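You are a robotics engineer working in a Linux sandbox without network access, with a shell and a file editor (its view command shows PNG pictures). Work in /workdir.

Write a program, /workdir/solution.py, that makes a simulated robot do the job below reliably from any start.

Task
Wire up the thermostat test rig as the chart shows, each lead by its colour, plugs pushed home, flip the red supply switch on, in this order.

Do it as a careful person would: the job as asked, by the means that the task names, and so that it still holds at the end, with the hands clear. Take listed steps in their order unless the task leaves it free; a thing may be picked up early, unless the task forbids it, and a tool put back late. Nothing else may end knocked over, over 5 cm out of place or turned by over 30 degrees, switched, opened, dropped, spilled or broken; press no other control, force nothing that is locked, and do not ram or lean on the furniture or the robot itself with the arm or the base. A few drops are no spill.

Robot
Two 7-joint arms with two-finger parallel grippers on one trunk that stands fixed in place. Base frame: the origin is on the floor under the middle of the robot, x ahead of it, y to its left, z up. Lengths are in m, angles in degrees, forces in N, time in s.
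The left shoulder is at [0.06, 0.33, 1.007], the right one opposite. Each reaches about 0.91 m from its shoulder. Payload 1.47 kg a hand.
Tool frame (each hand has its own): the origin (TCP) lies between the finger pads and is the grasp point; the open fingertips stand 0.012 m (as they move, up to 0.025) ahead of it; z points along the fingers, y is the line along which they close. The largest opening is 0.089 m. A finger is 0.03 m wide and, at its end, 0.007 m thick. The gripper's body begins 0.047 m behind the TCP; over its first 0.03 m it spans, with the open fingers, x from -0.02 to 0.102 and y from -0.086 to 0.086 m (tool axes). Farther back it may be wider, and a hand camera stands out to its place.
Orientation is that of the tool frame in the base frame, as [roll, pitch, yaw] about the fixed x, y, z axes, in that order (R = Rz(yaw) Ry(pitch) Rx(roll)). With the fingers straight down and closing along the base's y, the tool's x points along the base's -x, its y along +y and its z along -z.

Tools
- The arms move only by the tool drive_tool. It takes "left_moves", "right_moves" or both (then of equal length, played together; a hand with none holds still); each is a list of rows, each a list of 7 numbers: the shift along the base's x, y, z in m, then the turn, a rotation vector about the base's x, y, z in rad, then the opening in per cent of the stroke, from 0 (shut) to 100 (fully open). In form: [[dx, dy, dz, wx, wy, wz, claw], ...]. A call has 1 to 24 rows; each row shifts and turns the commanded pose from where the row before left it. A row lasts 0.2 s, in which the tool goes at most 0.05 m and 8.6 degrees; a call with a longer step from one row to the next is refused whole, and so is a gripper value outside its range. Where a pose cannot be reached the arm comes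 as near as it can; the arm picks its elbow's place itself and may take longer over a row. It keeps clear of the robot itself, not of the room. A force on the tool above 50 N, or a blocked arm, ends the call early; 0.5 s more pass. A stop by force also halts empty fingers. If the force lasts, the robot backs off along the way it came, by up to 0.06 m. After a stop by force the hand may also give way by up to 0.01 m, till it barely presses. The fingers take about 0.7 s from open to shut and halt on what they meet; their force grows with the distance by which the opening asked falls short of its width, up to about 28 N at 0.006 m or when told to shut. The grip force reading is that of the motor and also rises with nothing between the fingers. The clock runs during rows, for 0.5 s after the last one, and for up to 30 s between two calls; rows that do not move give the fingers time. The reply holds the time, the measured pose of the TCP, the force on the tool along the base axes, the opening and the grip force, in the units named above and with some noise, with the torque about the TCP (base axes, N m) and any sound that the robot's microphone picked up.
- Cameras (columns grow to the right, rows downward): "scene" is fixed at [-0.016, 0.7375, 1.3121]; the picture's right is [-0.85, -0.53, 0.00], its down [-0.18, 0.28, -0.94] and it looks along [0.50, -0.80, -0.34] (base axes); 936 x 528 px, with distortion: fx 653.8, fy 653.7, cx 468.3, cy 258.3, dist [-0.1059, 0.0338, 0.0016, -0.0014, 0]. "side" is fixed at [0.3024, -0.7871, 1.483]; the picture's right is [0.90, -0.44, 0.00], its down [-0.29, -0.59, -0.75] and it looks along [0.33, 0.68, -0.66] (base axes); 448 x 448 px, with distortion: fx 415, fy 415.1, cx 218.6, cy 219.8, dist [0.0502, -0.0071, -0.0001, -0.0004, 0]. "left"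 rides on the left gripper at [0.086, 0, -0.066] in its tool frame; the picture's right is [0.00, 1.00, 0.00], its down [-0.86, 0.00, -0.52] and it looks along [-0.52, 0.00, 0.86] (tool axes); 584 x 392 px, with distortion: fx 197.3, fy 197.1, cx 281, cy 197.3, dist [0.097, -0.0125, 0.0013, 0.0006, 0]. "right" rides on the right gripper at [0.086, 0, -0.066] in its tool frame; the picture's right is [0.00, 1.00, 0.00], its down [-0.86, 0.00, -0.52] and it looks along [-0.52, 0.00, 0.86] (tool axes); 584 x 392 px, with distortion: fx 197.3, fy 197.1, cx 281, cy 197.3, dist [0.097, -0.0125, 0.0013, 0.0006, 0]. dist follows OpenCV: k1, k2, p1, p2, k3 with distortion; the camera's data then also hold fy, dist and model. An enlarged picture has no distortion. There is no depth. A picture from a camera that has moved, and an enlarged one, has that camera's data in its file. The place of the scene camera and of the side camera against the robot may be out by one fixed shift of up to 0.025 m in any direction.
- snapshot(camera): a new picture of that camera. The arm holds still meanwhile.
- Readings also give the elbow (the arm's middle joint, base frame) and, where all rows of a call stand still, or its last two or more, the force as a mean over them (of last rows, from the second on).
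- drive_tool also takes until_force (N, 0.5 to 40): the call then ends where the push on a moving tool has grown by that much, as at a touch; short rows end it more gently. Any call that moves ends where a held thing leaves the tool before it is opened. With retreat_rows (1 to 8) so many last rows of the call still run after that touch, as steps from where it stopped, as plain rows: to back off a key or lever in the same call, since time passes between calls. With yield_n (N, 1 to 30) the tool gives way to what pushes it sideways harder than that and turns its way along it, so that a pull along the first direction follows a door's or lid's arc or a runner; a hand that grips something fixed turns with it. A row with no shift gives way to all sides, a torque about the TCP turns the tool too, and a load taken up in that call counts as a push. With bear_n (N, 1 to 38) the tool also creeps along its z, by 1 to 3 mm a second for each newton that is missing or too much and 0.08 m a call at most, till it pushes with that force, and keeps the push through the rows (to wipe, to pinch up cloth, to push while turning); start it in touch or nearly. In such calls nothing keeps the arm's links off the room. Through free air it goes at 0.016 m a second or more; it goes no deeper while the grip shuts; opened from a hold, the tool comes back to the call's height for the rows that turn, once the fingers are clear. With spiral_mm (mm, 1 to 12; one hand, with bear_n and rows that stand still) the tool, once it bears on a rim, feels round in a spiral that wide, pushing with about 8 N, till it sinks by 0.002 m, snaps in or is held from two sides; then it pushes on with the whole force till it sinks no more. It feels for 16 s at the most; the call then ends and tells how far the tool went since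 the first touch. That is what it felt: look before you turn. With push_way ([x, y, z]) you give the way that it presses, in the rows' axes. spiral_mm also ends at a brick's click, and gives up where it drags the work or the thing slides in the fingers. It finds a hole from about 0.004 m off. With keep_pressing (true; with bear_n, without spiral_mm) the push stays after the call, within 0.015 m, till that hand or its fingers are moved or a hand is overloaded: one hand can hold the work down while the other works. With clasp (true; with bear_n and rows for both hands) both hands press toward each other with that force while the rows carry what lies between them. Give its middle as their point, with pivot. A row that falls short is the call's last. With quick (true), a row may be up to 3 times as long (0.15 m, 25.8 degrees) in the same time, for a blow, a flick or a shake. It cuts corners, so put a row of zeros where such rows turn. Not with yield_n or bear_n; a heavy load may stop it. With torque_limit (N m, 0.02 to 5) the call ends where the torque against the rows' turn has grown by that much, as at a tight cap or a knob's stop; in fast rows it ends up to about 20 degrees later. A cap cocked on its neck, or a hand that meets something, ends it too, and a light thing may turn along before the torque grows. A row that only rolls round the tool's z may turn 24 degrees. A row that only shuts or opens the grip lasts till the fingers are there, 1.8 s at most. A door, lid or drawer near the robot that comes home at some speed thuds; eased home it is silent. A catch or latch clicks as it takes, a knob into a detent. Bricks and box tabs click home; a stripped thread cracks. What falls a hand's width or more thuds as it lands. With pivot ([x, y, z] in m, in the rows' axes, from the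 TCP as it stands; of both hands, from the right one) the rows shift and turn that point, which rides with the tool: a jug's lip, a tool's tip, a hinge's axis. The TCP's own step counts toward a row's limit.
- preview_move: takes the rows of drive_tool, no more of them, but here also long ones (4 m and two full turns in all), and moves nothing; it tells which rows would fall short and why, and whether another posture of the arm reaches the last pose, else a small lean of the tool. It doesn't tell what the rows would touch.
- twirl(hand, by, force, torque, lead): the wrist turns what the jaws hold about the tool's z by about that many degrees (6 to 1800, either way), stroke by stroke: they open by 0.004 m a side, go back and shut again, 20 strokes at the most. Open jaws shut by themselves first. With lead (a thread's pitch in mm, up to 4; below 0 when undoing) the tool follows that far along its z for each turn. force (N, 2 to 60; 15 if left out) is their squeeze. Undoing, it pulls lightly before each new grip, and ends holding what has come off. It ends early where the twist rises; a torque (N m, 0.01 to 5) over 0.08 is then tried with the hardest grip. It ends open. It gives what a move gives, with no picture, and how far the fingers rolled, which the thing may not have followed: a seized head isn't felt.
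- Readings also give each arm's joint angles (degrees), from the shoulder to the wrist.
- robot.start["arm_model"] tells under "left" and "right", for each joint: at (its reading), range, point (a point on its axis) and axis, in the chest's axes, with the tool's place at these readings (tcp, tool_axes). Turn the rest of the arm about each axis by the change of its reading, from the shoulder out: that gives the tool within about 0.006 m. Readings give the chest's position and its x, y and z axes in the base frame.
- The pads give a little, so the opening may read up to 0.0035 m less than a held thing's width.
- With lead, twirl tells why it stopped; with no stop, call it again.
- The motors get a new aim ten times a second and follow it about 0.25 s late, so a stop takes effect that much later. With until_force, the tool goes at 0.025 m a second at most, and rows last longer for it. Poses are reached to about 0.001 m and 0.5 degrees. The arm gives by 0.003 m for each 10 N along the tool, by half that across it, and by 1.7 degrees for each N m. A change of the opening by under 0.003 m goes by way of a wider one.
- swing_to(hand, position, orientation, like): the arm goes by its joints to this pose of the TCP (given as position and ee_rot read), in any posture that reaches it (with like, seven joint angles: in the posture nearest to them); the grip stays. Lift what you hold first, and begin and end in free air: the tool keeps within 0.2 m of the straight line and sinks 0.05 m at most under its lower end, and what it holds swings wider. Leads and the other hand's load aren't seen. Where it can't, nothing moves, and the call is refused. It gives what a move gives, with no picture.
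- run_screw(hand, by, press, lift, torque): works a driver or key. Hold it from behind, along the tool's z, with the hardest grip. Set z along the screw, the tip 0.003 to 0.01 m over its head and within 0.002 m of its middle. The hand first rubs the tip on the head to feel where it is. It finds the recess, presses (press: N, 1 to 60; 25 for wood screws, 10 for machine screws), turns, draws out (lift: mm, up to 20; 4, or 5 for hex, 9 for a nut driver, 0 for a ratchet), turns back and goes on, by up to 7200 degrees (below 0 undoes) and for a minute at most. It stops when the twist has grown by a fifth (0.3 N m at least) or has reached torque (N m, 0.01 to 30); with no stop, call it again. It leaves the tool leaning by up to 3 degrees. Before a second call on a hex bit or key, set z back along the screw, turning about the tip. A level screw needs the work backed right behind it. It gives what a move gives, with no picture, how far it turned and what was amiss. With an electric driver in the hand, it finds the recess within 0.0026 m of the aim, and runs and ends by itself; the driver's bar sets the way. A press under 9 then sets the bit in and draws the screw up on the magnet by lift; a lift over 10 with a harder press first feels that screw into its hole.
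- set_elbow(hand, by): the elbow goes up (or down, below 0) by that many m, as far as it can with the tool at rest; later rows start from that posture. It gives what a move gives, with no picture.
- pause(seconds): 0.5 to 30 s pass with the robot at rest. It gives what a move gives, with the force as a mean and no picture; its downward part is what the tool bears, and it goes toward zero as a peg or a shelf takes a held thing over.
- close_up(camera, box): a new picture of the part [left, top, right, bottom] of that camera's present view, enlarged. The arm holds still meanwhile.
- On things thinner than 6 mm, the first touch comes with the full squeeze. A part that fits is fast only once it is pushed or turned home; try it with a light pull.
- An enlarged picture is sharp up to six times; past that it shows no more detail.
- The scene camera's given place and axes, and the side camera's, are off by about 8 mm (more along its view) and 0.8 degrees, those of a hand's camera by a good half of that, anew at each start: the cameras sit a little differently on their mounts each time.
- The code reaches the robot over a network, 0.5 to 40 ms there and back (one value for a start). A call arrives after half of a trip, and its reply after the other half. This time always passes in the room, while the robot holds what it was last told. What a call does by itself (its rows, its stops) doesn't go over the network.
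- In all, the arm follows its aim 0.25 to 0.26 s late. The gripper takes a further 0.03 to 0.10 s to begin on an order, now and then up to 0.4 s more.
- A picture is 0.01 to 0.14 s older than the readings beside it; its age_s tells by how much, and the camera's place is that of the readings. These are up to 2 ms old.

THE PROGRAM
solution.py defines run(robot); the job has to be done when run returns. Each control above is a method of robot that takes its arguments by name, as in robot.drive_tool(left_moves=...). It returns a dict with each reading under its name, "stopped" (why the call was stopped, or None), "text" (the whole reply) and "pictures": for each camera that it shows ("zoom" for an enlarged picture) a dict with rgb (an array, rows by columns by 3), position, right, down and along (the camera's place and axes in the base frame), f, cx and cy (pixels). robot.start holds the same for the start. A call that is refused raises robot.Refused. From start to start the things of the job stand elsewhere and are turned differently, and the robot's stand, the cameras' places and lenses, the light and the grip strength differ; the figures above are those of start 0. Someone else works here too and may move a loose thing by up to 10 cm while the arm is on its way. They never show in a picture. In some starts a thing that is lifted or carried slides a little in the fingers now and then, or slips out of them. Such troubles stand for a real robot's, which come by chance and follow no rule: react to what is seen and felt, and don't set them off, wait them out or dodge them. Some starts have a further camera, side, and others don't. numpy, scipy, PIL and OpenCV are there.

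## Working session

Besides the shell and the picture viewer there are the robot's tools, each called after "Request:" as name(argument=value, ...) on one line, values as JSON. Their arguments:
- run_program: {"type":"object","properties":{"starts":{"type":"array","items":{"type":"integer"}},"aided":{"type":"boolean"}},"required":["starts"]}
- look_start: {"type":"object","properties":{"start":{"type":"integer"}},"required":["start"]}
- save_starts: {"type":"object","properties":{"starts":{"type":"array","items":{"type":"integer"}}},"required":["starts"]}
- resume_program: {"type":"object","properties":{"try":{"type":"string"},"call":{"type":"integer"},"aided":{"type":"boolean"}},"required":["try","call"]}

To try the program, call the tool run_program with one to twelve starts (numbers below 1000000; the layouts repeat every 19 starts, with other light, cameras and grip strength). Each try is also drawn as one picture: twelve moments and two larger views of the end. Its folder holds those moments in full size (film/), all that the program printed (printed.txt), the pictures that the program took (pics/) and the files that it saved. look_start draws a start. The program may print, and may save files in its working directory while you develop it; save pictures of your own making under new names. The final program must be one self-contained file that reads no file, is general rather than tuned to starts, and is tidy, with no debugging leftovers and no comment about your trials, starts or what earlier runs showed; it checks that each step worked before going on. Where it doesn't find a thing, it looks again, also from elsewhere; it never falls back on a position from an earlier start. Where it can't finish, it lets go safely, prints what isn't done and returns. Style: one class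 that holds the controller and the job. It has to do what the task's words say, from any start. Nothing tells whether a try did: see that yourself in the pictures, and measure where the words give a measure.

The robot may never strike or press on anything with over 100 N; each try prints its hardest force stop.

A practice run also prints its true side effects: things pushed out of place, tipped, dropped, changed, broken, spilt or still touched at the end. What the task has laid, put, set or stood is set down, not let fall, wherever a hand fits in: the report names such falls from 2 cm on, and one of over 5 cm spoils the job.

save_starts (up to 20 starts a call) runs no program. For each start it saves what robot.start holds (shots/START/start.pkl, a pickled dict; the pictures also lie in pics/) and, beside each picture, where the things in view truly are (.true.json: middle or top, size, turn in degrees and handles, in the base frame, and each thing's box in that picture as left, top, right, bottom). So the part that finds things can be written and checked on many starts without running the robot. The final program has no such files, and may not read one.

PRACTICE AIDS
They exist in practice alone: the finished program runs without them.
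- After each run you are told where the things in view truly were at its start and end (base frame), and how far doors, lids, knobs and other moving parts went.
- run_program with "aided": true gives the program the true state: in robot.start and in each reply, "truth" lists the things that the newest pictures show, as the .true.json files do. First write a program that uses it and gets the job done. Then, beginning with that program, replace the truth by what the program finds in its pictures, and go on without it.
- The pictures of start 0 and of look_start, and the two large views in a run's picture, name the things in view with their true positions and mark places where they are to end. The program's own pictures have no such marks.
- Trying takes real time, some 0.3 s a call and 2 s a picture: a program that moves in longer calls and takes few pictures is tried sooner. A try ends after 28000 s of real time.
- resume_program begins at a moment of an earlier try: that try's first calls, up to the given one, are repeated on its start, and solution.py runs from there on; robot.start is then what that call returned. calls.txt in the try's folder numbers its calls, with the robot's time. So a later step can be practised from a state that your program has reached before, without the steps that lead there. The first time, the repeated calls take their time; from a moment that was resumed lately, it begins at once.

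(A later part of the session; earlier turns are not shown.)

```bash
        yaw, y = 360.0 * round(grasp[3] / 360.0), SOCKET_Y[socket]
        ready = -BODY[0] - self.pin(held.colour) - 0.016
        raised = grasp.copy()
        raised[:3] += turn(grasp[3], 0.0, grasp[5])[:, 2] * 0.018
        clear = raised.copy()
        clear[:3] = [min(raised[0], -0.10), raised[1] + np.clip(y - raised[1], -0.015, 0.015),
                     grasp[2] + CARRY_Z - LYING_Z - 0.008]
        clear[5] = 0.0
        return [raised, clear, self.holding_pose(held, np.array([-0.10, y, CARRY_Z]), yaw),
                self.holding_pose(held, np.array([ready - 0.012, y, CARRY_Z]), yaw),
                self.holding_pose(held, np.array([ready, y, 0.0]), yaw)]

    def way_to_plug(self, hand, grasp):
        """Waypoints from where the hand is to just above a grasp."""
        above = grasp.copy()
        above[:3] += turn(grasp[3], 0.0, grasp[5])[:, 2] * 0.032
        high = above.copy()
        high[:3] = [min(above[0], -0.09), above[1], 0.10]
        return [high, above]

    def plan(self, plug, socket, grips):
        """A hand and a grip with which the plug can go straight to its socket."""
        hands = ["left", "right"] if wrap(plug.heading) > 0 else ["right", "left"]
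        if abs(wrap(plug.heading)) < 20:
            hands = ["left", "right"] if SOCKET_Y[socket] > 0.1 else ["right", "left"]
        options = [(grip.cost + 0.5 * rank + 0.5 * (winding != 0), hand, winding, grip)
                   for rank, hand in enumerate(hands) for winding in (0, 360 * HANDS[hand]) for grip in grips]
        tried = set()
        for _, hand, winding, grip in sorted(options, key=lambda option: option[0]):
            if (hand, winding, grip.pitch) in tried or abs(wrap(plug.heading) + winding) > 390:
                continue
            tried.add((hand, winding, grip.pitch))
            grasp = grip.pose.copy()
            grasp[3] = wrap(plug.heading) + winding
            carry = self.way_to_socket(self.in_hand(plug, grasp), grasp, socket)
            if self.reaches(hand, [*self.way_to_plug(hand, grasp), grasp, *carry, carry[-1] + [0.04, 0, 0, 0, 0, 0]]):
                grip.pose = grasp
                return hand, grip
        return None

    def take(self, hand, plug, grip):
        """Goes to a plug, looks again from close by and grips it. Returns how it sits in the hand, or None."""
        self.gap[hand] = grip.gap
        way = self.way_to_plug(hand, grip.pose)
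        if self.move(hand, *way) or not self.is_at(hand, way[-1]):
            self.note("the hand did not get to the plug")
            return None
        view = self.look(hand, plug.centre, 150)
        seen = self.fit_plug(plug, [plug.view, view], [0.004, 0.004, 0.003, 8, 6, 6], (0.004, 0.003, 0.002, 0.0012, 0.001))
        self.note(f"seen {np.round(seen.centre * 1e3, 1)} heading {seen.heading:.1f} rise {seen.rise:.1f} support {seen.support:.2f}")
        if seen.support < 0.35:
            self.note(f"the {plug.colour} plug is not where it was")
            return None
        grasp = self.grasp_pose(seen, grip)
        grasp[3] = grip.pose[3] + wrap(grasp[3] - grip.pose[3])
        up = np.r_[turn(grasp[3], 0.0, grasp[5])[:, 2], 0, 0, 0]
        self.move(hand, grasp + 0.016 * up)
        self.settle(hand, grasp + 0.016 * up)
        self.move(hand, grasp, step=0.002, until_force=4)
        short = (self.pose(hand) - grasp) @ up
        if short > 0.005:
            self.note("something lies under the fingers")
            return None
        self.set_gap(hand, 0.0)
        self.note(f"gripped width {self.width(hand)} short {short * 1e3:.1f} off {np.round((self.pose(hand) - grasp)[:3] * 1e3, 1)}")
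        if not 0.0095 < self.width(hand) < 0.0145:
            self.set_gap(hand, grip.gap)
            return None
        pose = self.pose(hand)
        seen.axes = turn(pose[3], seen.rise, pose[5])
        held = self.in_hand(seen, pose)
        held.centre[1] = 0.0
        return held

    # ---------------------------------------------------------------- plugging in

    def check_hold(self, hand, held):
        """Looks at the plug in the fingers. Returns how it sits now and the view."""
        pose = self.pose(hand)
        guess = self.at_pose(held, pose)
        view = self.look(hand, guess.centre + 0.008 * guess.axes[:, 0], 130)
        seen = self.fit_plug(guess, [view], [0.001, 0.001, 0.002, 4, 4, 0.7])
        now = self.in_hand(seen, pose)
        self.note(f"hold shift {np.round(guess.axes.T @ (seen.centre - guess.centre) * 1e3, 1)} turn "
                  f"{Rotation.from_matrix(guess.axes.T @ seen.axes).as_rotvec(degrees=True).round(1)} support {seen.support:.2f}")
        return now, view

    def insert(self, hand, held, socket):
        """Carries the held plug to its socket and pushes it home. Returns whether it went in."""
        way = self.way_to_socket(held, self.pose(hand), socket)
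        self.check_hold(hand, held)
        stopped = self.move(hand, way[0], step=0.01) or self.move(hand, *way[1:], step=0.025, swing=6.0)
        if stopped or self.width(hand) < 0.009:
            self.note(f"carry: {stopped} {self.width(hand)}")
            return False
        self.settle(hand, way[-1])
        pin = self.pin(held.colour)
        for attempt in range(3):
            now, view = self.check_hold(hand, held)
            mouth = self.find_rings(view, [socket], 0.003).get(socket)
            self.note(f"mouth {None if mouth is None else np.round((mouth - [0, SOCKET_Y[socket], 0]) * 1e3, 1)}")
            if mouth is None:
                mouth = np.array([0.0, SOCKET_Y[socket], 0.0])
            start = self.holding_pose(held, mouth - [BODY[0] + pin + 0.003, 0, 0], way[-1][3])
            self.move(hand, start, step=0.008)
            self.settle(hand, start)
            self.move(hand, start + [pin + 0.010, 0, 0, 0, 0, 0], step=0.00105, until_force=15)
            gap = -BODY[0] - self.at_pose(held, self.pose(hand)).centre[0]
            self.note(f"pushed: gap {gap * 1e3:.1f} off {np.round((self.pose(hand) - start)[1:3] * 1e3, 1)} F {self.state[hand + '_ft_force']} {self.state['stopped']}")
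            if gap < 0.003:
                return True
            self.move(hand, way[-1], step=0.008)
        return False

    def let_go(self, hand):
        """Opens the fingers a little and takes them up and away."""
        self.set_gap(hand, 0.019)
        self.move(hand, self.shifted(hand, x=-0.005, z=0.022), step=0.008)

    def seating(self, hand, socket, colour):
        """How far the plug in a socket stands off the rig's face, seen from above; None if none is seen."""
        guess = Record(colour=colour, centre=np.array([-BODY[0], SOCKET_Y[socket], 0.0]), axes=np.eye(3))
        pose = self.eye_pose(guess.centre + [-0.085, 0, 0.16], self.pose(hand)[3], 4.0)
        self.move(hand, pose)
        seen = self.fit_plug(guess, [self.look(hand, guess.centre, 110)], [0.005, 0.001, 0.0002, 10, 0.5, 1])
        self.note(f"seating {np.round((seen.centre - guess.centre) * 1e3, 1)} support {seen.support:.2f}")
        return guess.centre[0] - seen.centre[0] if seen.support > 0.4 else None

    def socket_for(self, plug, plugs):
        free = [socket for socket in self.wiring[plug.colour] if socket not in self.filled]
        mates = [other for other in plugs if other.colour == plug.colour and other is not plug]
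        if len(free) == 2 and mates:
            return free[0] if plug.centre[1] > mates[0].centre[1] else free[1]
        return min(free, key=lambda socket: abs(SOCKET_Y[socket] - plug.centre[1]))

    def wire_one(self, plugs):
        """Plugs in the plug that is best taken next."""
        jobs = []
        for plug in plugs:
            socket, grips = self.socket_for(plug, plugs), self.grips(plug)
            self.note(f"  {plug.colour} {np.round(plug.centre[:2] * 1e3)} {plug.heading:.0f} sc {plug.score:.2f} su {plug.support:.2f} -> {socket} "
                      + (f"cost {grips[0].cost:.2f} hind {grips[0].hindrance:.2f} lean {grips[0].lean}" if grips else "none"))
            if grips:
                jobs.append((0.5 * ORDER.index(socket) + grips[0].hindrance + 2 * self.setbacks[socket], plug, socket, grips))
        self.park()
        for _, plug, socket, grips in sorted(jobs, key=lambda job: job[0]):
            planned = self.plan(plug, socket, grips)
            if planned is None:
                self.note(f"no plan for {socket}")
                continue
            hand, grip = planned
            self.note(f"{plug.colour} plug to {socket} with the {hand} hand {grip}")
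            self.setbacks[socket] += 1
            held = self.take(hand, plug, grip)
            if held is not None:
                done = self.insert(hand, held, socket)
                self.let_go(hand)
                if done and self.seating(hand, socket, plug.colour) is not None:
                    self.filled[socket] = plug.colour
            self.move(hand, self.shifted(hand, x=-0.03, z=0.12 - self.pose(hand)[2]))
            return

    # ---------------------------------------------------------------- the job

    def run(self):
        self.find_rig()
        self.wiring = dict(zip(["red", "white", "orange", "blue", "green"], CHART_ROWS))
        for hand in HANDS:
            self.park()
            self.calibrate(hand)
        self.park()
        for _ in range(13):
            if len(self.filled) == len(SOCKET_Y):
                break
            self.wire_one(self.survey())
        self.survey()
        self.park()
E
cat > devtail.py <<'E'


import pickle as _pk, sys as _sys, traceback as _tb
class Dev(RigWirer):
    n = 0
    def look(self, hand, at=None, span=None):
        v = super().look(hand, at, span); Dev.n += 1
        tag = f"v{Dev.n:03d}_{_sys._getframe(1).f_code.co_name.strip('<>')}"
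        d = dict(vars(v)); d['rgb'] = np.clip(np.round(v.rgb * self.tint[hand]), 0, 255).astype(np.uint8)
        d.update(tint=self.tint[hand], pose=self.pose(hand), filled=dict(self.filled), at=at, call=self.robot._n if False else None)
        _pk.dump(d, open(tag + '.pkl', 'wb')); v.tag = tag
        print('   pic', tag)
        return v
    def fit_plug(self, guess, views, spread, *a, **k):
        p = super().fit_plug(guess, views, spread, *a, **k)
        who = _sys._getframe(1).f_code.co_name
        if who != 'survey':
            _pk.dump(dict(guess={x: getattr(guess, x) for x in ('colour', 'centre', 'axes')}, fit={x: getattr(p, x) for x in ('colour', 'centre', 'axes')},
                          views=[v.tag for v in views]), open(views[-1].tag + '.fit', 'wb'))
        return p
    def call(self, control, **a):
        r = super().call(control, **a)
        if control not in ('snapshot', 'close_up'):
            extra = [l for l in r['text'].split('\n') if not l.startswith(('time', 'left_', 'right_', 'chest', 'left joints', 'right joints'))]
            if extra: print('      >>', r.get('time'), ' | '.join(extra)[:330])
        return r
    def park(self):
        super().park(); print('   joints', self.state['left_joint angles'], self.state['right_joint angles'])


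def run(robot):
    np.set_printoptions(suppress=True, linewidth=200)
    try:
        Dev(robot).run()
    except Exception:
        print(_tb.format_exc())
    print('.' * 1500)
E
cat core.py devtail.py > solution.py
cat > t2.py <<'E'
from core import *
import pickle, json, time
class R: pass
for i in range(19):
    r=R(); r.start=pickle.load(open(f'shots/{i}/start.pkl','rb')); w=RigWirer(r)
    vs=[w.make_view(h,r.start['pictures'][h]) for h in HANDS]
    t=time.time(); p,s=w.match_rig(vs)
    sw=[t for t in json.load(open(f'shots/{i}/pics/000_side.true.json'))['things']+json.load(open(f'shots/{i}/pics/000_scene.true.json'))['things'] if 'switch' in t['name']][0]['pivot']
    print(i,np.round((p[:3]-(np.array(sw)-ROCKER))*1e3,1),round(p[3],1),round(s,2),round(time.time()-t,1))
E
python3 t2.py
```

```text
0 [ 15.4  -0.4 -11.5] -1.3 0.58 2.2
1 [ 7.5 -2.9 -9.9] 0.5 0.67 2.1
2 [ 1.6  2.3 -6.9] -0.0 0.59 1.9
3 [1.5 5.4 3.8] 0.4 0.74 2.0
4 [ 13.1  -1.5 -15.7] -0.1 0.75 1.8
5 [ 13.2   0.9 -10.6] 0.2 0.78 2.0
6 [-3.9 -2.9 -4.2] 0.4 0.59 1.9
7 [ 6.5 -4.3 -9.4] 0.7 0.76 2.1
8 [11.9 -2.  -9.3] 0.0 0.57 1.9
9 [2.3 1.6 5.7] 0.1 0.71 2.0
10 [  7.6  -5.  -18.3] 0.6 0.77 1.9
11 [  9.5  -1.4 -13.4] 0.2 0.78 2.0
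12 [ 2.6  1.2 -9.3] 0.7 0.69 2.1
13 [ 6.8 -3.3 -0.3] 0.5 0.58 2.0
14 [  6.7   5.7 -12.1] 1.3 0.68 1.9
15 [  5.3   3.4 -10.3] 0.3 0.66 2.1
16 [ 4.7  3.  -7.7] 1.3 0.59 2.0
17 [ 5.6 -0.8 -8.4] 1.7 0.54 2.0
18 [ 1.8 -3.1  0.7] 0.9 0.76 2.0
```

```bash
cd /workdir && ls && cat core.py
```

```text
base.py
cal.py
core.py
devtail.py
m.py
mont.py
pics
runs
shots
solution.py
start0
t1.py
t2.py
view
"""Wire the thermostat test rig as its chart shows, then switch the supply on.

All places are in the rig's frame: the origin is the mouth of the thermostat's HEAT socket, x points
into the rig, y to the left along the row of sockets and z up. A tool pose is (x, y, z, yaw, pitch,
lean): yaw is the heading of the hand (not wrapped, so it also tells how the wrist is wound), pitch
tips the fingers toward that heading and lean tips them to its left. Lengths are in m, angles in
degrees.
"""
from itertools import product
from types import SimpleNamespace as Record

import cv2
import numpy as np
from scipy.ndimage import gaussian_filter1d
from scipy.optimize import least_squares, minimize
from scipy.spatial.transform import Rotation

# The rig.
SOCKET_Y = {"12 V SUPPLY": 0.223, "PROBE": 0.132, "thermostat POWER": 0.066, "thermostat PROBE": 0.033,
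            "thermostat HEAT": 0.0, "thermostat COOL": -0.033, "thermostat ALARM": -0.066,
            "HEATER": -0.137, "FAN": -0.220, "ALARM": -0.297}
CHART_ROWS = [("12 V SUPPLY", "thermostat POWER"), ("PROBE", "thermostat PROBE"), ("thermostat HEAT", "HEATER"),
              ("thermostat COOL", "FAN"), ("thermostat ALARM", "ALARM")]
# From the middle outward, so that finished loops do not come to lie on plugs that still wait.
ORDER = ["HEATER", "thermostat HEAT", "thermostat COOL", "thermostat ALARM", "PROBE", "thermostat PROBE",
         "12 V SUPPLY", "thermostat POWER", "FAN", "ALARM"]
TABLE_Z = -0.046
ROCKER = np.array([0.030, 0.223, 0.036])
SOLIDS = np.array([  # x, y and z ranges: board, supply, probe and cap, thermostat, heater, fan, alarm and beacon
    [-0.007, 0.125, -0.335, 0.287, -0.046, -0.034], [0, 0.105, 0.176, 0.270, -0.034, 0.032],
    [0, 0.055, 0.105, 0.159, -0.034, 0.027], [0.004, 0.050, 0.109, 0.155, 0.027, 0.056],
    [0, 0.100, -0.085, 0.085, -0.034, 0.031], [0, 0.085, -0.171, -0.103, -0.034, 0.047],
    [0, 0.075, -0.255, -0.185, -0.034, 0.030], [0, 0.055, -0.324, -0.269, -0.034, 0.027],
    [0.010, 0.044, -0.313, -0.280, 0.027, 0.070]])
PATCHES = [  # x, y and z ranges with their colour, by which the rig is told from its surroundings
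    ((0.010, 0.060), (0.250, 0.262), (0.032, 0.032), (215, 213, 213)),
    ((0.022, 0.038), (0.220, 0.226), (0.042, 0.042), (215, 55, 45)),
    ((0, 0), (0.190, 0.256), (-0.022, -0.008), (150, 148, 148)),
    ((0.018, 0.036), (0.123, 0.141), (0.052, 0.052), (215, 205, 165)),
    ((0, 0), (0.115, 0.149), (-0.022, -0.008), (165, 148, 108)),
    ((0.028, 0.088), (0.052, 0.075), (0.030, 0.030), (68, 68, 72)),
    ((0.028, 0.088), (-0.075, -0.052), (0.030, 0.030), (68, 68, 72)),
    ((0.062, 0.068), (-0.009, 0.009), (0.034, 0.034), (60, 140, 225)),
    ((0, 0), (-0.072, 0.072), (-0.022, -0.008), (40, 42, 44)),
    ((0, 0), (-0.160, -0.114), (-0.022, -0.008), (85, 85, 88)),
    ((0, 0), (-0.244, -0.196), (-0.022, -0.008), (40, 80, 88)),
    ((0, 0), (-0.314, -0.280), (-0.022, -0.008), (175, 170, 168)),
    ((0.020, 0.028), (-0.301, -0.293), (0.045, 0.058), (205, 125, 30)),
    ((-0.006, -0.006), (-0.320, 0.270), (-0.038, -0.036), (170, 130, 80)),
    ((-0.024, -0.018), (-0.320, 0.270), (-0.046, -0.046), (150, 153, 155))]

# The leads: hue and saturation of each colour, and the plugs' shape.
INKS = {"red": (1.0, 0.95), "orange": (26.0, 0.80), "green": (122.0, 0.50), "blue": (221.0, 0.75)}
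COLOURS = [*INKS, "white"]
BODY = np.array([0.015, 0.006, 0.006])  # half sizes
ROUNDING = 0.0015
LYING_Z = TABLE_Z + BODY[2]

# The hands.
HANDS = {"left": 1, "right": -1}
DOWN = np.diag([-1.0, 1.0, -1.0])
LENS = np.array([0.0868, 0.0, -0.066])
STROKE = 0.0889
TIP = 0.025
FINGER = 0.015  # half width
CARRY_Z = 0.007

# The map of the table, 1 mm to the pixel.
MAP_X = np.arange(-0.330, -0.004, 0.001)
MAP_Y = np.arange(-0.420, 0.380, 0.001)


def turn(yaw, pitch=0.0, lean=0.0):
    """Axes of a thing with that heading, nose raised by pitch and rolled by lean."""
    return Rotation.from_euler("ZXY", [yaw, lean, -pitch], degrees=True).as_matrix()


def tool_axes(pose):
    return turn(*pose[3:]) @ DOWN


def wrap(angle):
    return (angle + 180.0) % 360.0 - 180.0


def unit(vectors):
    return vectors / np.linalg.norm(vectors, axis=-1, keepdims=True)


def grid(xs, ys, zs):
    return np.stack(np.meshgrid(xs, ys, zs, indexing="ij"), axis=-1).squeeze()


def project(view, points):
    """Pixels at which a view shows the points."""
    local = (points - view.eye) @ view.axes
    depth = np.maximum(local[..., 2], 1e-3)
    x, y = local[..., 0] / depth, local[..., 1] / depth
    k1, k2, p1, p2, k3 = view.dist
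    r2 = np.minimum(x * x + y * y, 5.0)
    gain = 1 + r2 * (k1 + r2 * (k2 + r2 * k3))
    u = x * gain + 2 * p1 * x * y + p2 * (r2 + 2 * x * x)
    v = y * gain + p1 * (r2 + 2 * y * y) + 2 * p2 * x * y
    return np.stack([u, v], axis=-1) * view.focal + view.middle


def sample(view, image, points):
    """Values of an image of that view at a two-dimensional array of points; NaN outside it."""
    pixels = project(view, points).astype(np.float32)
    return cv2.remap(image, pixels, None, cv2.INTER_LINEAR, borderValue=(np.nan,) * 4)


def hue_and_saturation(rgb):
    red, green, blue = np.moveaxis(rgb, -1, 0)
    a, b = red - (green + blue) / 2, (green - blue) * 0.866
    return np.degrees(np.arctan2(b, a)), np.hypot(a, b) / (rgb.mean(axis=-1) * 1.5 + 12)


def likeness(rgb, colour):
    """How much each pixel looks like a lead of that colour: 0 to 1, or for white its neutral brightness."""
    hue, saturation = hue_and_saturation(rgb)
    if colour == "white":
        return rgb.mean(axis=-1) * np.clip(1.3 - saturation / 0.25, 0, 1)
    own_hue, own_saturation = INKS[colour]
    width = 12.0 if colour in ("red", "orange") else 25.0
    near = np.clip(1.5 - np.abs(wrap(hue - own_hue)) / width, 0, 1)
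    return (near * np.clip((saturation / own_saturation - 0.2) / 0.6, 0, 1)).astype(np.float32)


class RigWirer:
    """Drives both arms through the job."""

    def __init__(self, robot):
        self.robot = robot
        self.state = dict(robot.start)
        self.rig = {hand: np.zeros(4) for hand in HANDS}  # x, y, z and yaw in the base frame, as each hand sees it
        self.mount = {hand: np.zeros(6) for hand in HANDS}  # shift and turn of each camera on its hand
        self.tint = {hand: np.ones(3, np.float32) for hand in HANDS}
        self.yaw = {hand: 0.0 for hand in HANDS}
        self.gap = {hand: STROKE for hand in HANDS}
        self.wiring = {}  # colour -> its two sockets, the left one first
        self.filled = {}  # socket -> colour
        self.setbacks = {socket: 0 for socket in SOCKET_Y}
        self.switched_on = False

    # ---------------------------------------------------------------- moving

    def note(self, text):
        print(f"[{self.state['time']:6.1f} s] {text}")

    def call(self, control, **arguments):
        reply = getattr(self.robot, control)(**arguments)
        self.state.update(reply)
        return reply

    def pose(self, hand):
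        back = turn(self.rig[hand][3]).T
        place = back @ (np.array(self.state[f"{hand}_position"]) - self.rig[hand][:3])
        axes = back @ Rotation.from_euler("xyz", self.state[f"{hand}_ee_rot"], degrees=True).as_matrix()
        yaw, lean, dip = Rotation.from_matrix(axes @ DOWN).as_euler("ZXY", degrees=True)
        return np.array([*place, self.yaw[hand] + wrap(yaw - self.yaw[hand]), -dip, lean])

    def width(self, hand):
        return self.state[f"{hand}_grip_width"]

    def trace(self, start, waypoints, step, swing):
        """Poses from start through the waypoints, at most step and swing apart."""
        poses = [start]
        for goal in waypoints:
            change = np.asarray(goal, float) - poses[-1]
            angle = np.hypot(change[3], change[4]) + abs(change[5])
            count = int(max(1, np.ceil(np.linalg.norm(change[:3]) / step), np.ceil(angle / swing)))
            poses += list(poses[-1] + np.outer(np.arange(1, count + 1) / count, change))
        return poses

    def rows(self, hand, poses):
        base = turn(self.rig[hand][3])
        claw = float(np.clip(100 * self.gap[hand] / STROKE, 0, 100))
        return [[*(base @ (b[:3] - a[:3])).tolist(),
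                 *(base @ Rotation.from_matrix(tool_axes(b) @ tool_axes(a).T).as_rotvec()).tolist(), claw]
                for a, b in zip(poses, poses[1:])]

    def drive(self, paths, step=0.045, swing=8.0, rest=0, **options):
        """Takes hands through their waypoints together. Returns why they stopped early, if they did."""
        traces = {hand: self.trace(self.pose(hand), path, step, swing) for hand, path in paths.items()}
        count = max(map(len, traces.values())) + rest
        traces = {hand: poses + poses[-1:] * (count - len(poses)) for hand, poses in traces.items()}
        for first in range(0, count - 1, 24):
            parts = {hand: poses[first:first + 25] for hand, poses in traces.items()}
            moves = {f"{hand}_moves": self.rows(hand, part) for hand, part in parts.items()}
            reply = self.call("drive_tool", **moves, **options)
            for hand, part in parts.items():
                self.yaw[hand] = (part[0][3] + part[-1][3]) / 2
                self.yaw[hand] = self.pose(hand)[3]
            if reply["stopped"]:
                return reply["stopped"]
        return None

    def move(self, hand, *waypoints, **options):
        return self.drive({hand: waypoints}, **options)

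    def shifted(self, hand, x=0.0, y=0.0, z=0.0):
        return self.pose(hand) + [x, y, z, 0, 0, 0]

    def is_at(self, hand, goal, within=0.005, angle=3.0):
        error = self.pose(hand) - goal
        return np.linalg.norm(error[:3]) < within and np.abs(error[3:]).max() < angle

    def settle(self, hand, goal):
        """Corrects what is left of the arm's error at a goal."""
        for _ in range(3):
            if self.is_at(hand, goal, 0.0007, 0.7):
                break
            self.move(hand, goal)

    def set_gap(self, hand, gap):
        self.gap[hand] = gap
        self.move(hand, self.pose(hand), rest=2)

    def reaches(self, hand, waypoints):
        poses = self.trace(self.pose(hand), waypoints, 0.5, 60.0)
        try:
            reply = self.robot.preview_move(**{f"{hand}_moves": self.rows(hand, poses)})
        except self.robot.Refused:
            return False
        return "fall short" not in reply["text"]

    def parking(self, hand):
        """A pose beside the hand's own shoulder, out of the other hand's way."""
        side, rig = HANDS[hand], self.rig[hand]
        place = turn(rig[3]).T @ (np.array([0.38, 0.36 * side, rig[2] + 0.20]) - rig[:3])
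        return np.array([*place, 35.0 * side - rig[3], 0.0, 0.0])

    def park(self):
        self.drive({hand: [self.parking(hand)] for hand in HANDS})

    def hand_points(self, gap):
        """Points on the outside of a hand, in its tool frame."""
        half = gap / 2
        points = [(x, half + 0.007, z) for x in (-FINGER, FINGER) for z in (TIP, 0.01, -0.005)]
        for t, x in product(np.linspace(0, 1, 14), (-0.009, 0.009)):
            points.append((x, half + 0.0145 + 0.0375 * t, 0.018 - 0.065 * t))
            points.append((x, half + 0.052 - half * t, -0.047 - 0.030 * t))
        points += [(x * wide, y, z) for x in (-1, 0, 1) for y in (0, 0.025, 0.052)
                   for wide, z in ((0.021, -0.047), (0.030, -0.080), (0.038, -0.115))]
        points += [(x, y, z) for x in (0.070, 0.086, 0.103) for y in (0, 0.015) for z in (-0.049, -0.083)]
        points += [(-0.063, y, -0.080) for y in (0, 0.019)]
        points = np.array(points)
        return np.vstack([points, points * [1, -1, 1]])

    def clearance(self, pose, gap):
        """Distance of the hand from the rig and from the plugs that are in."""
        plugs = [[-0.055, 0, SOCKET_Y[s] - 0.006, SOCKET_Y[s] + 0.006, -0.006, 0.006] for s in self.filled]
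        solids = np.vstack([SOLIDS, *plugs])
        points = (pose[:3] + self.hand_points(gap) @ tool_axes(pose).T)[:, None]
        outside = np.maximum(np.maximum(solids[:, ::2] - points, points - solids[:, 1::2]), 0)
        return np.linalg.norm(outside, axis=-1).min()

    # ---------------------------------------------------------------- looking

    def place_view(self, view, mount, rig):
        """Sets a view's eye and axes in the rig's frame for the given mount and rig."""
        back = turn(rig[3]).T
        view.eye = back @ (view.nominal_eye + view.nominal_axes @ mount[:3] - rig[:3])
        view.axes = back @ view.nominal_axes @ Rotation.from_rotvec(mount[3:]).as_matrix()
        return view

    def make_view(self, hand, picture):
        tool = Rotation.from_euler("xyz", self.state[f"{hand}_ee_rot"], degrees=True).as_matrix()
        dist = picture.get("dist")
        view = Record(hand=hand, rgb=picture["rgb"].astype(np.float32) / self.tint[hand],
                      nominal_eye=self.state[f"{hand}_position"] + tool @ LENS,
                      nominal_axes=np.column_stack([picture[key] for key in ("right", "down", "along")]),
                      focal=np.array([picture["f"], picture.get("fy", picture["f"])]),
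                      middle=np.array([picture["cx"], picture["cy"]]), dist=np.zeros(5) if dist is None else dist)
        return self.place_view(view, self.mount[hand], self.rig[hand])

    def look(self, hand, at=None, span=None):
        """A picture by a hand's camera: all of it, or span pixels wide about a point."""
        if at is None:
            return self.make_view(hand, self.call("snapshot", camera=hand)["pictures"][hand])
        first = self.robot.start["pictures"][hand]
        lens, pose = self.make_view(hand, first), self.pose(hand)
        first_tool = Rotation.from_euler("xyz", self.robot.start[f"{hand}_ee_rot"], degrees=True).as_matrix()
        lens.nominal_axes = turn(self.rig[hand][3]) @ tool_axes(pose) @ first_tool.T @ lens.nominal_axes
        middle = project(self.place_view(lens, self.mount[hand], self.rig[hand]), np.asarray(at, float))
        size = np.array(first["rgb"].shape[1::-1], float)
        half = size * span / size[0] / 2
        middle = np.clip(middle, half, size - half)
        box = [int(round(edge)) for edge in (*(middle - half), *(middle + half))]
        return self.make_view(hand, self.call("close_up", camera=hand, box=box)["pictures"]["zoom"])

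    def eye_pose(self, eye, yaw=0.0, pitch=0.0, lean=0.0):
        """The tool pose that puts the hand's camera at a point."""
        return np.array([*(eye - turn(yaw, pitch, lean) @ DOWN @ LENS), yaw, pitch, lean])

    def aimed_pose(self, point, distance, yaw=0.0, pitch=0.0, lean=0.0):
        """The tool pose whose camera has a point in its middle, clear of the fingers."""
        along = turn(yaw, pitch, lean) @ DOWN @ [-0.517, 0.0, 0.856]
        return self.eye_pose(point - distance * along, yaw, pitch, lean)
< truncated lines 316-574 >
...      if plug.support > 0.3:
                        plugs.append(plug)
        chosen = []
        for plug in sorted(plugs, key=lambda plug: -plug.merit):
            mates = [other for other in chosen if other.colour == plug.colour]
            wanted = 2 - list(self.filled.values()).count(plug.colour)
            if len(mates) < wanted and all(np.linalg.norm(mate.centre - plug.centre) > 0.02 for mate in mates):
                chosen.append(plug)
        for plug in chosen:
            plug.clutter = self.clutter(plug, chosen)
        return chosen

    def clutter(self, plug, plugs):
        """Points, one to the square millimetre, on top of the other leads that lie near a plug."""
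        spots = grid(MAP_X, MAP_Y, [TABLE_Z + 0.0046])
        near = np.linalg.norm(spots - plug.centre, axis=-1) < 0.09
        top = plug.centre + grid(np.linspace(-0.022, 0.015, 38), [-0.002, 0, 0.002], [0.008]) @ plug.axes.T
        ray = top - plug.view.eye
        top_on_map = plug.view.eye + ray * (LYING_Z - plug.view.eye[2]) / ray[..., 2:]
        cells = ((top_on_map[..., 1::-1] - [MAP_Y[0], MAP_X[0]]) / 0.001).astype(np.float32)
        found = []
        for colour in COLOURS:
            if colour == plug.colour:
                continue
            points = spots[near & (plug.maps[colour] > 0.6) & (spots[..., 0] < -0.012)]
            covered = top[cv2.remap(plug.maps[colour], cells, None, cv2.INTER_LINEAR) > 0.6]
            if len(covered) > 4:
                apart = np.linalg.norm(points[:, None, :2] - covered[:, :2], axis=-1).min(axis=1)
                points[:, 2] += 0.012 * np.clip(1.5 - apart / 0.03, 0, 1)
            for other in plugs:
                if other.colour == colour:
                    inside = (np.abs((points - other.centre) @ other.axes)[:, :2] < BODY[:2] + 0.001).all(axis=1)
                    points[inside, 2] = TABLE_Z + 0.012
            found.append(points)
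        return np.vstack(found)

    # ---------------------------------------------------------------- taking a plug

    def grasp_pose(self, plug, grip):
        """The tool pose at which the open fingers stand on either side of a plug."""
        pitch = np.radians(grip.pitch)
        frame = turn(plug.heading, 0.0, grip.lean)
        pose = np.array([*plug.centre, plug.heading, grip.pitch, grip.lean])
        pose[:3] += frame[:, 0] * (BODY[0] - grip.nose - TIP * np.sin(pitch) - FINGER * np.cos(pitch))
        tips = grid([-FINGER, FINGER], [-grip.gap / 2 - 0.007, grip.gap / 2 + 0.007], [TIP]).reshape(-1, 3)
        lowest = (pose[:3] + tips @ tool_axes(pose).T)[:, 2].min()
        floor = max(TABLE_Z + grip.lift, plug.centre[2] - 0.009)
        pose[:3] += frame[:, 2] * (floor - lowest) / frame[2, 2]
        return pose

    def judge_grip(self, plug, grip):
        """Fills in a grip's pose, the share of the plug's side that it holds and what is in its way."""
        grip.pose = self.grasp_pose(plug, grip)
        axes = tool_axes(grip.pose)
        side = grid(np.linspace(-0.014, 0.014, 15), [0], np.linspace(-0.0055, 0.0055, 12)).reshape(-1, 3)
        side = (plug.centre + side @ turn(plug.heading, 0.0, grip.lean).T - grip.pose[:3]) @ axes
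        grip.hold = np.mean((np.abs(side[:, 0]) < FINGER) & (side[:, 2] < TIP))
        x, y, z = np.abs(((plug.clutter - grip.pose[:3]) @ axes).T * [[1], [1], [0]]) + [[0], [0], [1]] * (
            (plug.clutter - grip.pose[:3]) @ axes[:, 2])
        level = (x < FINGER + 0.001) & (z < TIP + 0.0003)
        pinched = level & (y < grip.gap / 2 + 0.002)
        trodden = level & ~pinched & (y < grip.gap / 2 + np.where(z < TIP - 0.006, 0.0155, 0.008))
        grip.hindrance = (3 * pinched.sum() + trodden.sum()) / 60.0
        grip.cost = (grip.hindrance + 6 * max(0.0, 0.6 - grip.hold) + 0.03 * abs(grip.lean)
                     + 0.02 * abs(grip.pitch - 11) + 40 * (0.023 - grip.gap))
        return grip

    def grips(self, plug):
        """The ways to take a plug by its body that keep the hand off the rig, the best first."""
        found = []
        for pitch, gap, lift in product((5, 11, 18, 26), (0.023, 0.018), (0.001, 0.0053)):
            for lean in sorted(range(-27, 28, 3), key=abs):
                grip = Record(pitch=pitch, gap=gap, lift=lift, lean=lean, nose=0.004)
                if self.clearance(self.grasp_pose(plug, grip), gap) > 0.003:
                    found.append(self.judge_grip(plug, grip))
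                    break
        return sorted((grip for grip in found if grip.hold > 0.12), key=lambda grip: grip.cost)

    def in_hand(self, plug, pose):
        """A plug's centre and axes in the frame of the tool at that pose."""
        axes = tool_axes(pose)
        return Record(colour=plug.colour, centre=axes.T @ (plug.centre - pose[:3]), axes=axes.T @ plug.axes)

    def at_pose(self, held, pose):
        axes = tool_axes(pose)
        return Record(colour=held.colour, centre=pose[:3] + axes @ held.centre, axes=axes @ held.axes)

    def holding_pose(self, held, centre, yaw):
        """The tool pose that holds a plug level with its centre at a point."""
        pitch = np.degrees(np.arctan2(held.axes[2, 0], -held.axes[0, 0]))
        return np.array([*(centre - turn(yaw, pitch) @ DOWN @ held.centre), yaw, pitch, 0.0])

    def pin(self, colour):
        return 0.014 if colour == "white" else 0.009

    def way_to_socket(self, held, grasp, socket):
        """Waypoints from a grasp to the pose that holds the plug's pin a little in front of a socket."""
        yaw, y = 360.0 * round(grasp[3] / 360.0), SOCKET_Y[socket]
        ready = -BODY[0] - self.pin(held.colour) - 0.016
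        raised = grasp.copy()
        raised[:3] += turn(grasp[3], 0.0, grasp[5])[:, 2] * 0.018
        clear = raised.copy()
        clear[:3] = [min(raised[0], -0.10), raised[1] + np.clip(y - raised[1], -0.015, 0.015),
                     grasp[2] + CARRY_Z - LYING_Z - 0.008]
        clear[5] = 0.0
        return [raised, clear, self.holding_pose(held, np.array([-0.10, y, CARRY_Z]), yaw),
                self.holding_pose(held, np.array([ready - 0.012, y, CARRY_Z]), yaw),
                self.holding_pose(held, np.array([ready, y, 0.0]), yaw)]

    def way_to_plug(self, hand, grasp):
        """Waypoints from where the hand is to just above a grasp."""
        above = grasp.copy()
        above[:3] += turn(grasp[3], 0.0, grasp[5])[:, 2] * 0.032
        high = above.copy()
        high[:3] = [min(above[0], -0.09), above[1], 0.10]
        return [high, above]

    def plan(self, plug, socket, grips):
        """A hand and a grip with which the plug can go straight to its socket."""
        hands = ["left", "right"] if wrap(plug.heading) > 0 else ["right", "left"]
        if abs(wrap(plug.heading)) < 20:
            hands = ["left", "right"] if SOCKET_Y[socket] > 0.1 else ["right", "left"]
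        options = [(grip.cost + 0.5 * rank + 0.5 * (winding != 0), hand, winding, grip)
                   for rank, hand in enumerate(hands) for winding in (0, 360 * HANDS[hand]) for grip in grips]
        tried = set()
        for _, hand, winding, grip in sorted(options, key=lambda option: option[0]):
            if (hand, winding, grip.pitch) in tried or abs(wrap(plug.heading) + winding) > 390:
                continue
            tried.add((hand, winding, grip.pitch))
            grasp = grip.pose.copy()
            grasp[3] = wrap(plug.heading) + winding
            carry = self.way_to_socket(self.in_hand(plug, grasp), grasp, socket)
            if self.reaches(hand, [*self.way_to_plug(hand, grasp), grasp, *carry, carry[-1] + [0.04, 0, 0, 0, 0, 0]]):
                grip.pose = grasp
                return hand, grip
        return None

    def take(self, hand, plug, grip):
        """Goes to a plug, looks again from close by and grips it. Returns how it sits in the hand, or None."""
        self.gap[hand] = grip.gap
        way = self.way_to_plug(hand, grip.pose)
        if self.move(hand, *way) or not self.is_at(hand, way[-1]):
            self.note("the hand did not get to the plug")
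            return None
        view = self.look(hand, plug.centre, 150)
        seen = self.fit_plug(plug, [plug.view, view], [0.004, 0.004, 0.003, 8, 6, 6], (0.004, 0.003, 0.002, 0.0012, 0.001))
        self.note(f"seen {np.round(seen.centre * 1e3, 1)} heading {seen.heading:.1f} rise {seen.rise:.1f} support {seen.support:.2f}")
        if seen.support < 0.35:
            self.note(f"the {plug.colour} plug is not where it was")
            return None
        grasp = self.grasp_pose(seen, grip)
        grasp[3] = grip.pose[3] + wrap(grasp[3] - grip.pose[3])
        up = np.r_[turn(grasp[3], 0.0, grasp[5])[:, 2], 0, 0, 0]
        self.move(hand, grasp + 0.016 * up)
        self.settle(hand, grasp + 0.016 * up)
        self.move(hand, grasp, step=0.002, until_force=4)
        short = (self.pose(hand) - grasp) @ up
        if short > 0.005:
            self.note("something lies under the fingers")
            return None
        self.set_gap(hand, 0.0)
        self.note(f"gripped width {self.width(hand)} short {short * 1e3:.1f} off {np.round((self.pose(hand) - grasp)[:3] * 1e3, 1)}")
        if not 0.0095 < self.width(hand) < 0.0145:
            self.set_gap(hand, grip.gap)
            return None
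        pose = self.pose(hand)
        seen.axes = turn(pose[3], seen.rise, pose[5])
        held = self.in_hand(seen, pose)
        held.centre[1] = 0.0
        return held

    # ---------------------------------------------------------------- plugging in

    def check_hold(self, hand, held):
        """Looks at the plug in the fingers. Returns how it sits now and the view."""
        pose = self.pose(hand)
        guess = self.at_pose(held, pose)
        view = self.look(hand, guess.centre + 0.008 * guess.axes[:, 0], 130)
        seen = self.fit_plug(guess, [view], [0.001, 0.001, 0.002, 4, 4, 0.7])
        now = self.in_hand(seen, pose)
        self.note(f"hold shift {np.round(guess.axes.T @ (seen.centre - guess.centre) * 1e3, 1)} turn "
                  f"{Rotation.from_matrix(guess.axes.T @ seen.axes).as_rotvec(degrees=True).round(1)} support {seen.support:.2f}")
        return now, view

    def insert(self, hand, held, socket):
        """Carries the held plug to its socket and pushes it home. Returns whether it went in."""
        way = self.way_to_socket(held, self.pose(hand), socket)
        self.check_hold(hand, held)
        stopped = self.move(hand, way[0], step=0.01) or self.move(hand, *way[1:], step=0.025, swing=6.0)
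        if stopped or self.width(hand) < 0.009:
            self.note(f"carry: {stopped} {self.width(hand)}")
            return False
        self.settle(hand, way[-1])
        pin = self.pin(held.colour)
        for attempt in range(3):
            now, view = self.check_hold(hand, held)
            mouth = self.find_rings(view, [socket], 0.003).get(socket)
            self.note(f"mouth {None if mouth is None else np.round((mouth - [0, SOCKET_Y[socket], 0]) * 1e3, 1)}")
            if mouth is None:
                mouth = np.array([0.0, SOCKET_Y[socket], 0.0])
            start = self.holding_pose(held, mouth - [BODY[0] + pin + 0.003, 0, 0], way[-1][3])
            self.move(hand, start, step=0.008)
            self.settle(hand, start)
            self.move(hand, start + [pin + 0.010, 0, 0, 0, 0, 0], step=0.00105, until_force=15)
            gap = -BODY[0] - self.at_pose(held, self.pose(hand)).centre[0]
            self.note(f"pushed: gap {gap * 1e3:.1f} off {np.round((self.pose(hand) - start)[1:3] * 1e3, 1)} F {self.state[hand + '_ft_force']} {self.state['stopped']}")
            if gap < 0.003:
                return True
            self.move(hand, way[-1], step=0.008)
        return False

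    def let_go(self, hand):
        """Opens the fingers a little and takes them up and away."""
        self.set_gap(hand, 0.019)
        self.move(hand, self.shifted(hand, x=-0.005, z=0.022), step=0.008)

    def seating(self, hand, socket, colour):
        """How far the plug in a socket stands off the rig's face, seen from above; None if none is seen."""
        guess = Record(colour=colour, centre=np.array([-BODY[0], SOCKET_Y[socket], 0.0]), axes=np.eye(3))
        pose = self.eye_pose(guess.centre + [-0.085, 0, 0.16], self.pose(hand)[3], 4.0)
        self.move(hand, pose)
        seen = self.fit_plug(guess, [self.look(hand, guess.centre, 110)], [0.005, 0.001, 0.0002, 10, 0.5, 1])
        self.note(f"seating {np.round((seen.centre - guess.centre) * 1e3, 1)} support {seen.support:.2f}")
        return guess.centre[0] - seen.centre[0] if seen.support > 0.4 else None

    def socket_for(self, plug, plugs):
        free = [socket for socket in self.wiring[plug.colour] if socket not in self.filled]
        mates = [other for other in plugs if other.colour == plug.colour and other is not plug]
        if len(free) == 2 and mates:
            return free[0] if plug.centre[1] > mates[0].centre[1] else free[1]
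        return min(free, key=lambda socket: abs(SOCKET_Y[socket] - plug.centre[1]))

    def wire_one(self, plugs):
        """Plugs in the plug that is best taken next."""
        jobs = []
        for plug in plugs:
            socket, grips = self.socket_for(plug, plugs), self.grips(plug)
            self.note(f"  {plug.colour} {np.round(plug.centre[:2] * 1e3)} {plug.heading:.0f} sc {plug.score:.2f} su {plug.support:.2f} -> {socket} "
                      + (f"cost {grips[0].cost:.2f} hind {grips[0].hindrance:.2f} lean {grips[0].lean}" if grips else "none"))
            if grips:
                jobs.append((0.5 * ORDER.index(socket) + grips[0].hindrance + 2 * self.setbacks[socket], plug, socket, grips))
        self.park()
        for _, plug, socket, grips in sorted(jobs, key=lambda job: job[0]):
            planned = self.plan(plug, socket, grips)
            if planned is None:
                self.note(f"no plan for {socket}")
                continue
            hand, grip = planned
            self.note(f"{plug.colour} plug to {socket} with the {hand} hand {grip}")
            self.setbacks[socket] += 1
            held = self.take(hand, plug, grip)
            if held is not None:
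                done = self.insert(hand, held, socket)
                self.let_go(hand)
                if done and self.seating(hand, socket, plug.colour) is not None:
                    self.filled[socket] = plug.colour
            self.move(hand, self.shifted(hand, x=-0.03, z=0.12 - self.pose(hand)[2]))
            return

    # ---------------------------------------------------------------- the job

    def run(self):
        self.find_rig()
        self.wiring = dict(zip(["red", "white", "orange", "blue", "green"], CHART_ROWS))
        for hand in HANDS:
            self.park()
            self.calibrate(hand)
        self.park()
        for _ in range(13):
            if len(self.filled) == len(SOCKET_Y):
                break
            self.wire_one(self.survey())
        self.survey()
        self.park()
```

```bash
cd /workdir && cat devtail.py m.py && ls runs shots/0 shots/0/pics
```

```text
import pickle as _pk, sys as _sys, traceback as _tb
class Dev(RigWirer):
    n = 0
    def look(self, hand, at=None, span=None):
        v = super().look(hand, at, span); Dev.n += 1
        tag = f"v{Dev.n:03d}_{_sys._getframe(1).f_code.co_name.strip('<>')}"
        d = dict(vars(v)); d['rgb'] = np.clip(np.round(v.rgb * self.tint[hand]), 0, 255).astype(np.uint8)
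        d.update(tint=self.tint[hand], pose=self.pose(hand), filled=dict(self.filled), at=at, call=self.robot._n if False else None)
        _pk.dump(d, open(tag + '.pkl', 'wb')); v.tag = tag
        print('   pic', tag)
        return v
    def fit_plug(self, guess, views, spread, *a, **k):
        p = super().fit_plug(guess, views, spread, *a, **k)
        who = _sys._getframe(1).f_code.co_name
        if who != 'survey':
            _pk.dump(dict(guess={x: getattr(guess, x) for x in ('colour', 'centre', 'axes')}, fit={x: getattr(p, x) for x in ('colour', 'centre', 'axes')},
                          views=[v.tag for v in views]), open(views[-1].tag + '.fit', 'wb'))
        return p
    def call(self, control, **a):
        r = super().call(control, **a)
        if control not in ('snapshot', 'close_up'):
            extra = [l for l in r['text'].split('\n') if not l.startswith(('time', 'left_', 'right_', 'chest', 'left joints', 'right joints'))]
            if extra: print('      >>', r.get('time'), ' | '.join(extra)[:330])
        return r
    def park(self):
        super().park(); print('   joints', self.state['left_joint angles'], self.state['right_joint angles'])


def run(robot):
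    np.set_printoptions(suppress=True, linewidth=200)
    try:
        Dev(robot).run()
    except Exception:
        print(_tb.format_exc())
    print('.' * 1500)
import cv2, numpy as np, sys
# usage: m.py out cols scale files...
out,cols,sc=sys.argv[1],int(sys.argv[2]),float(sys.argv[3])
ims=[]
for f in sys.argv[4:]:
    i=cv2.imread(f); i=cv2.resize(i,None,fx=sc,fy=sc,interpolation=cv2.INTER_CUBIC if sc>1 else cv2.INTER_AREA)
    cv2.putText(i,f.split('/')[-1][:-4],(4,14),0,0.45,(0,255,255),1); ims.append(i)
H=max(i.shape[0] for i in ims);W=max(i.shape[1] for i in ims)
rows=(len(ims)+cols-1)//cols
M=np.zeros((rows*H,cols*W,3),np.uint8)
for k,i in enumerate(ims): M[k//cols*H:k//cols*H+i.shape[0],k%cols*W:k%cols*W+i.shape[1]]=i
cv2.imwrite(out,M)
runs:
002_start1
003_start1
004_start1
005_start1
006_start0

shots/0:
pics
start.pkl

shots/0/pics:
000_left.json
000_left.png
000_left.true.json
000_right.json
000_right.png
000_right.true.json
000_scene.json
000_scene.png
000_scene.true.json
000_side.json
000_side.png
000_side.true.json
```

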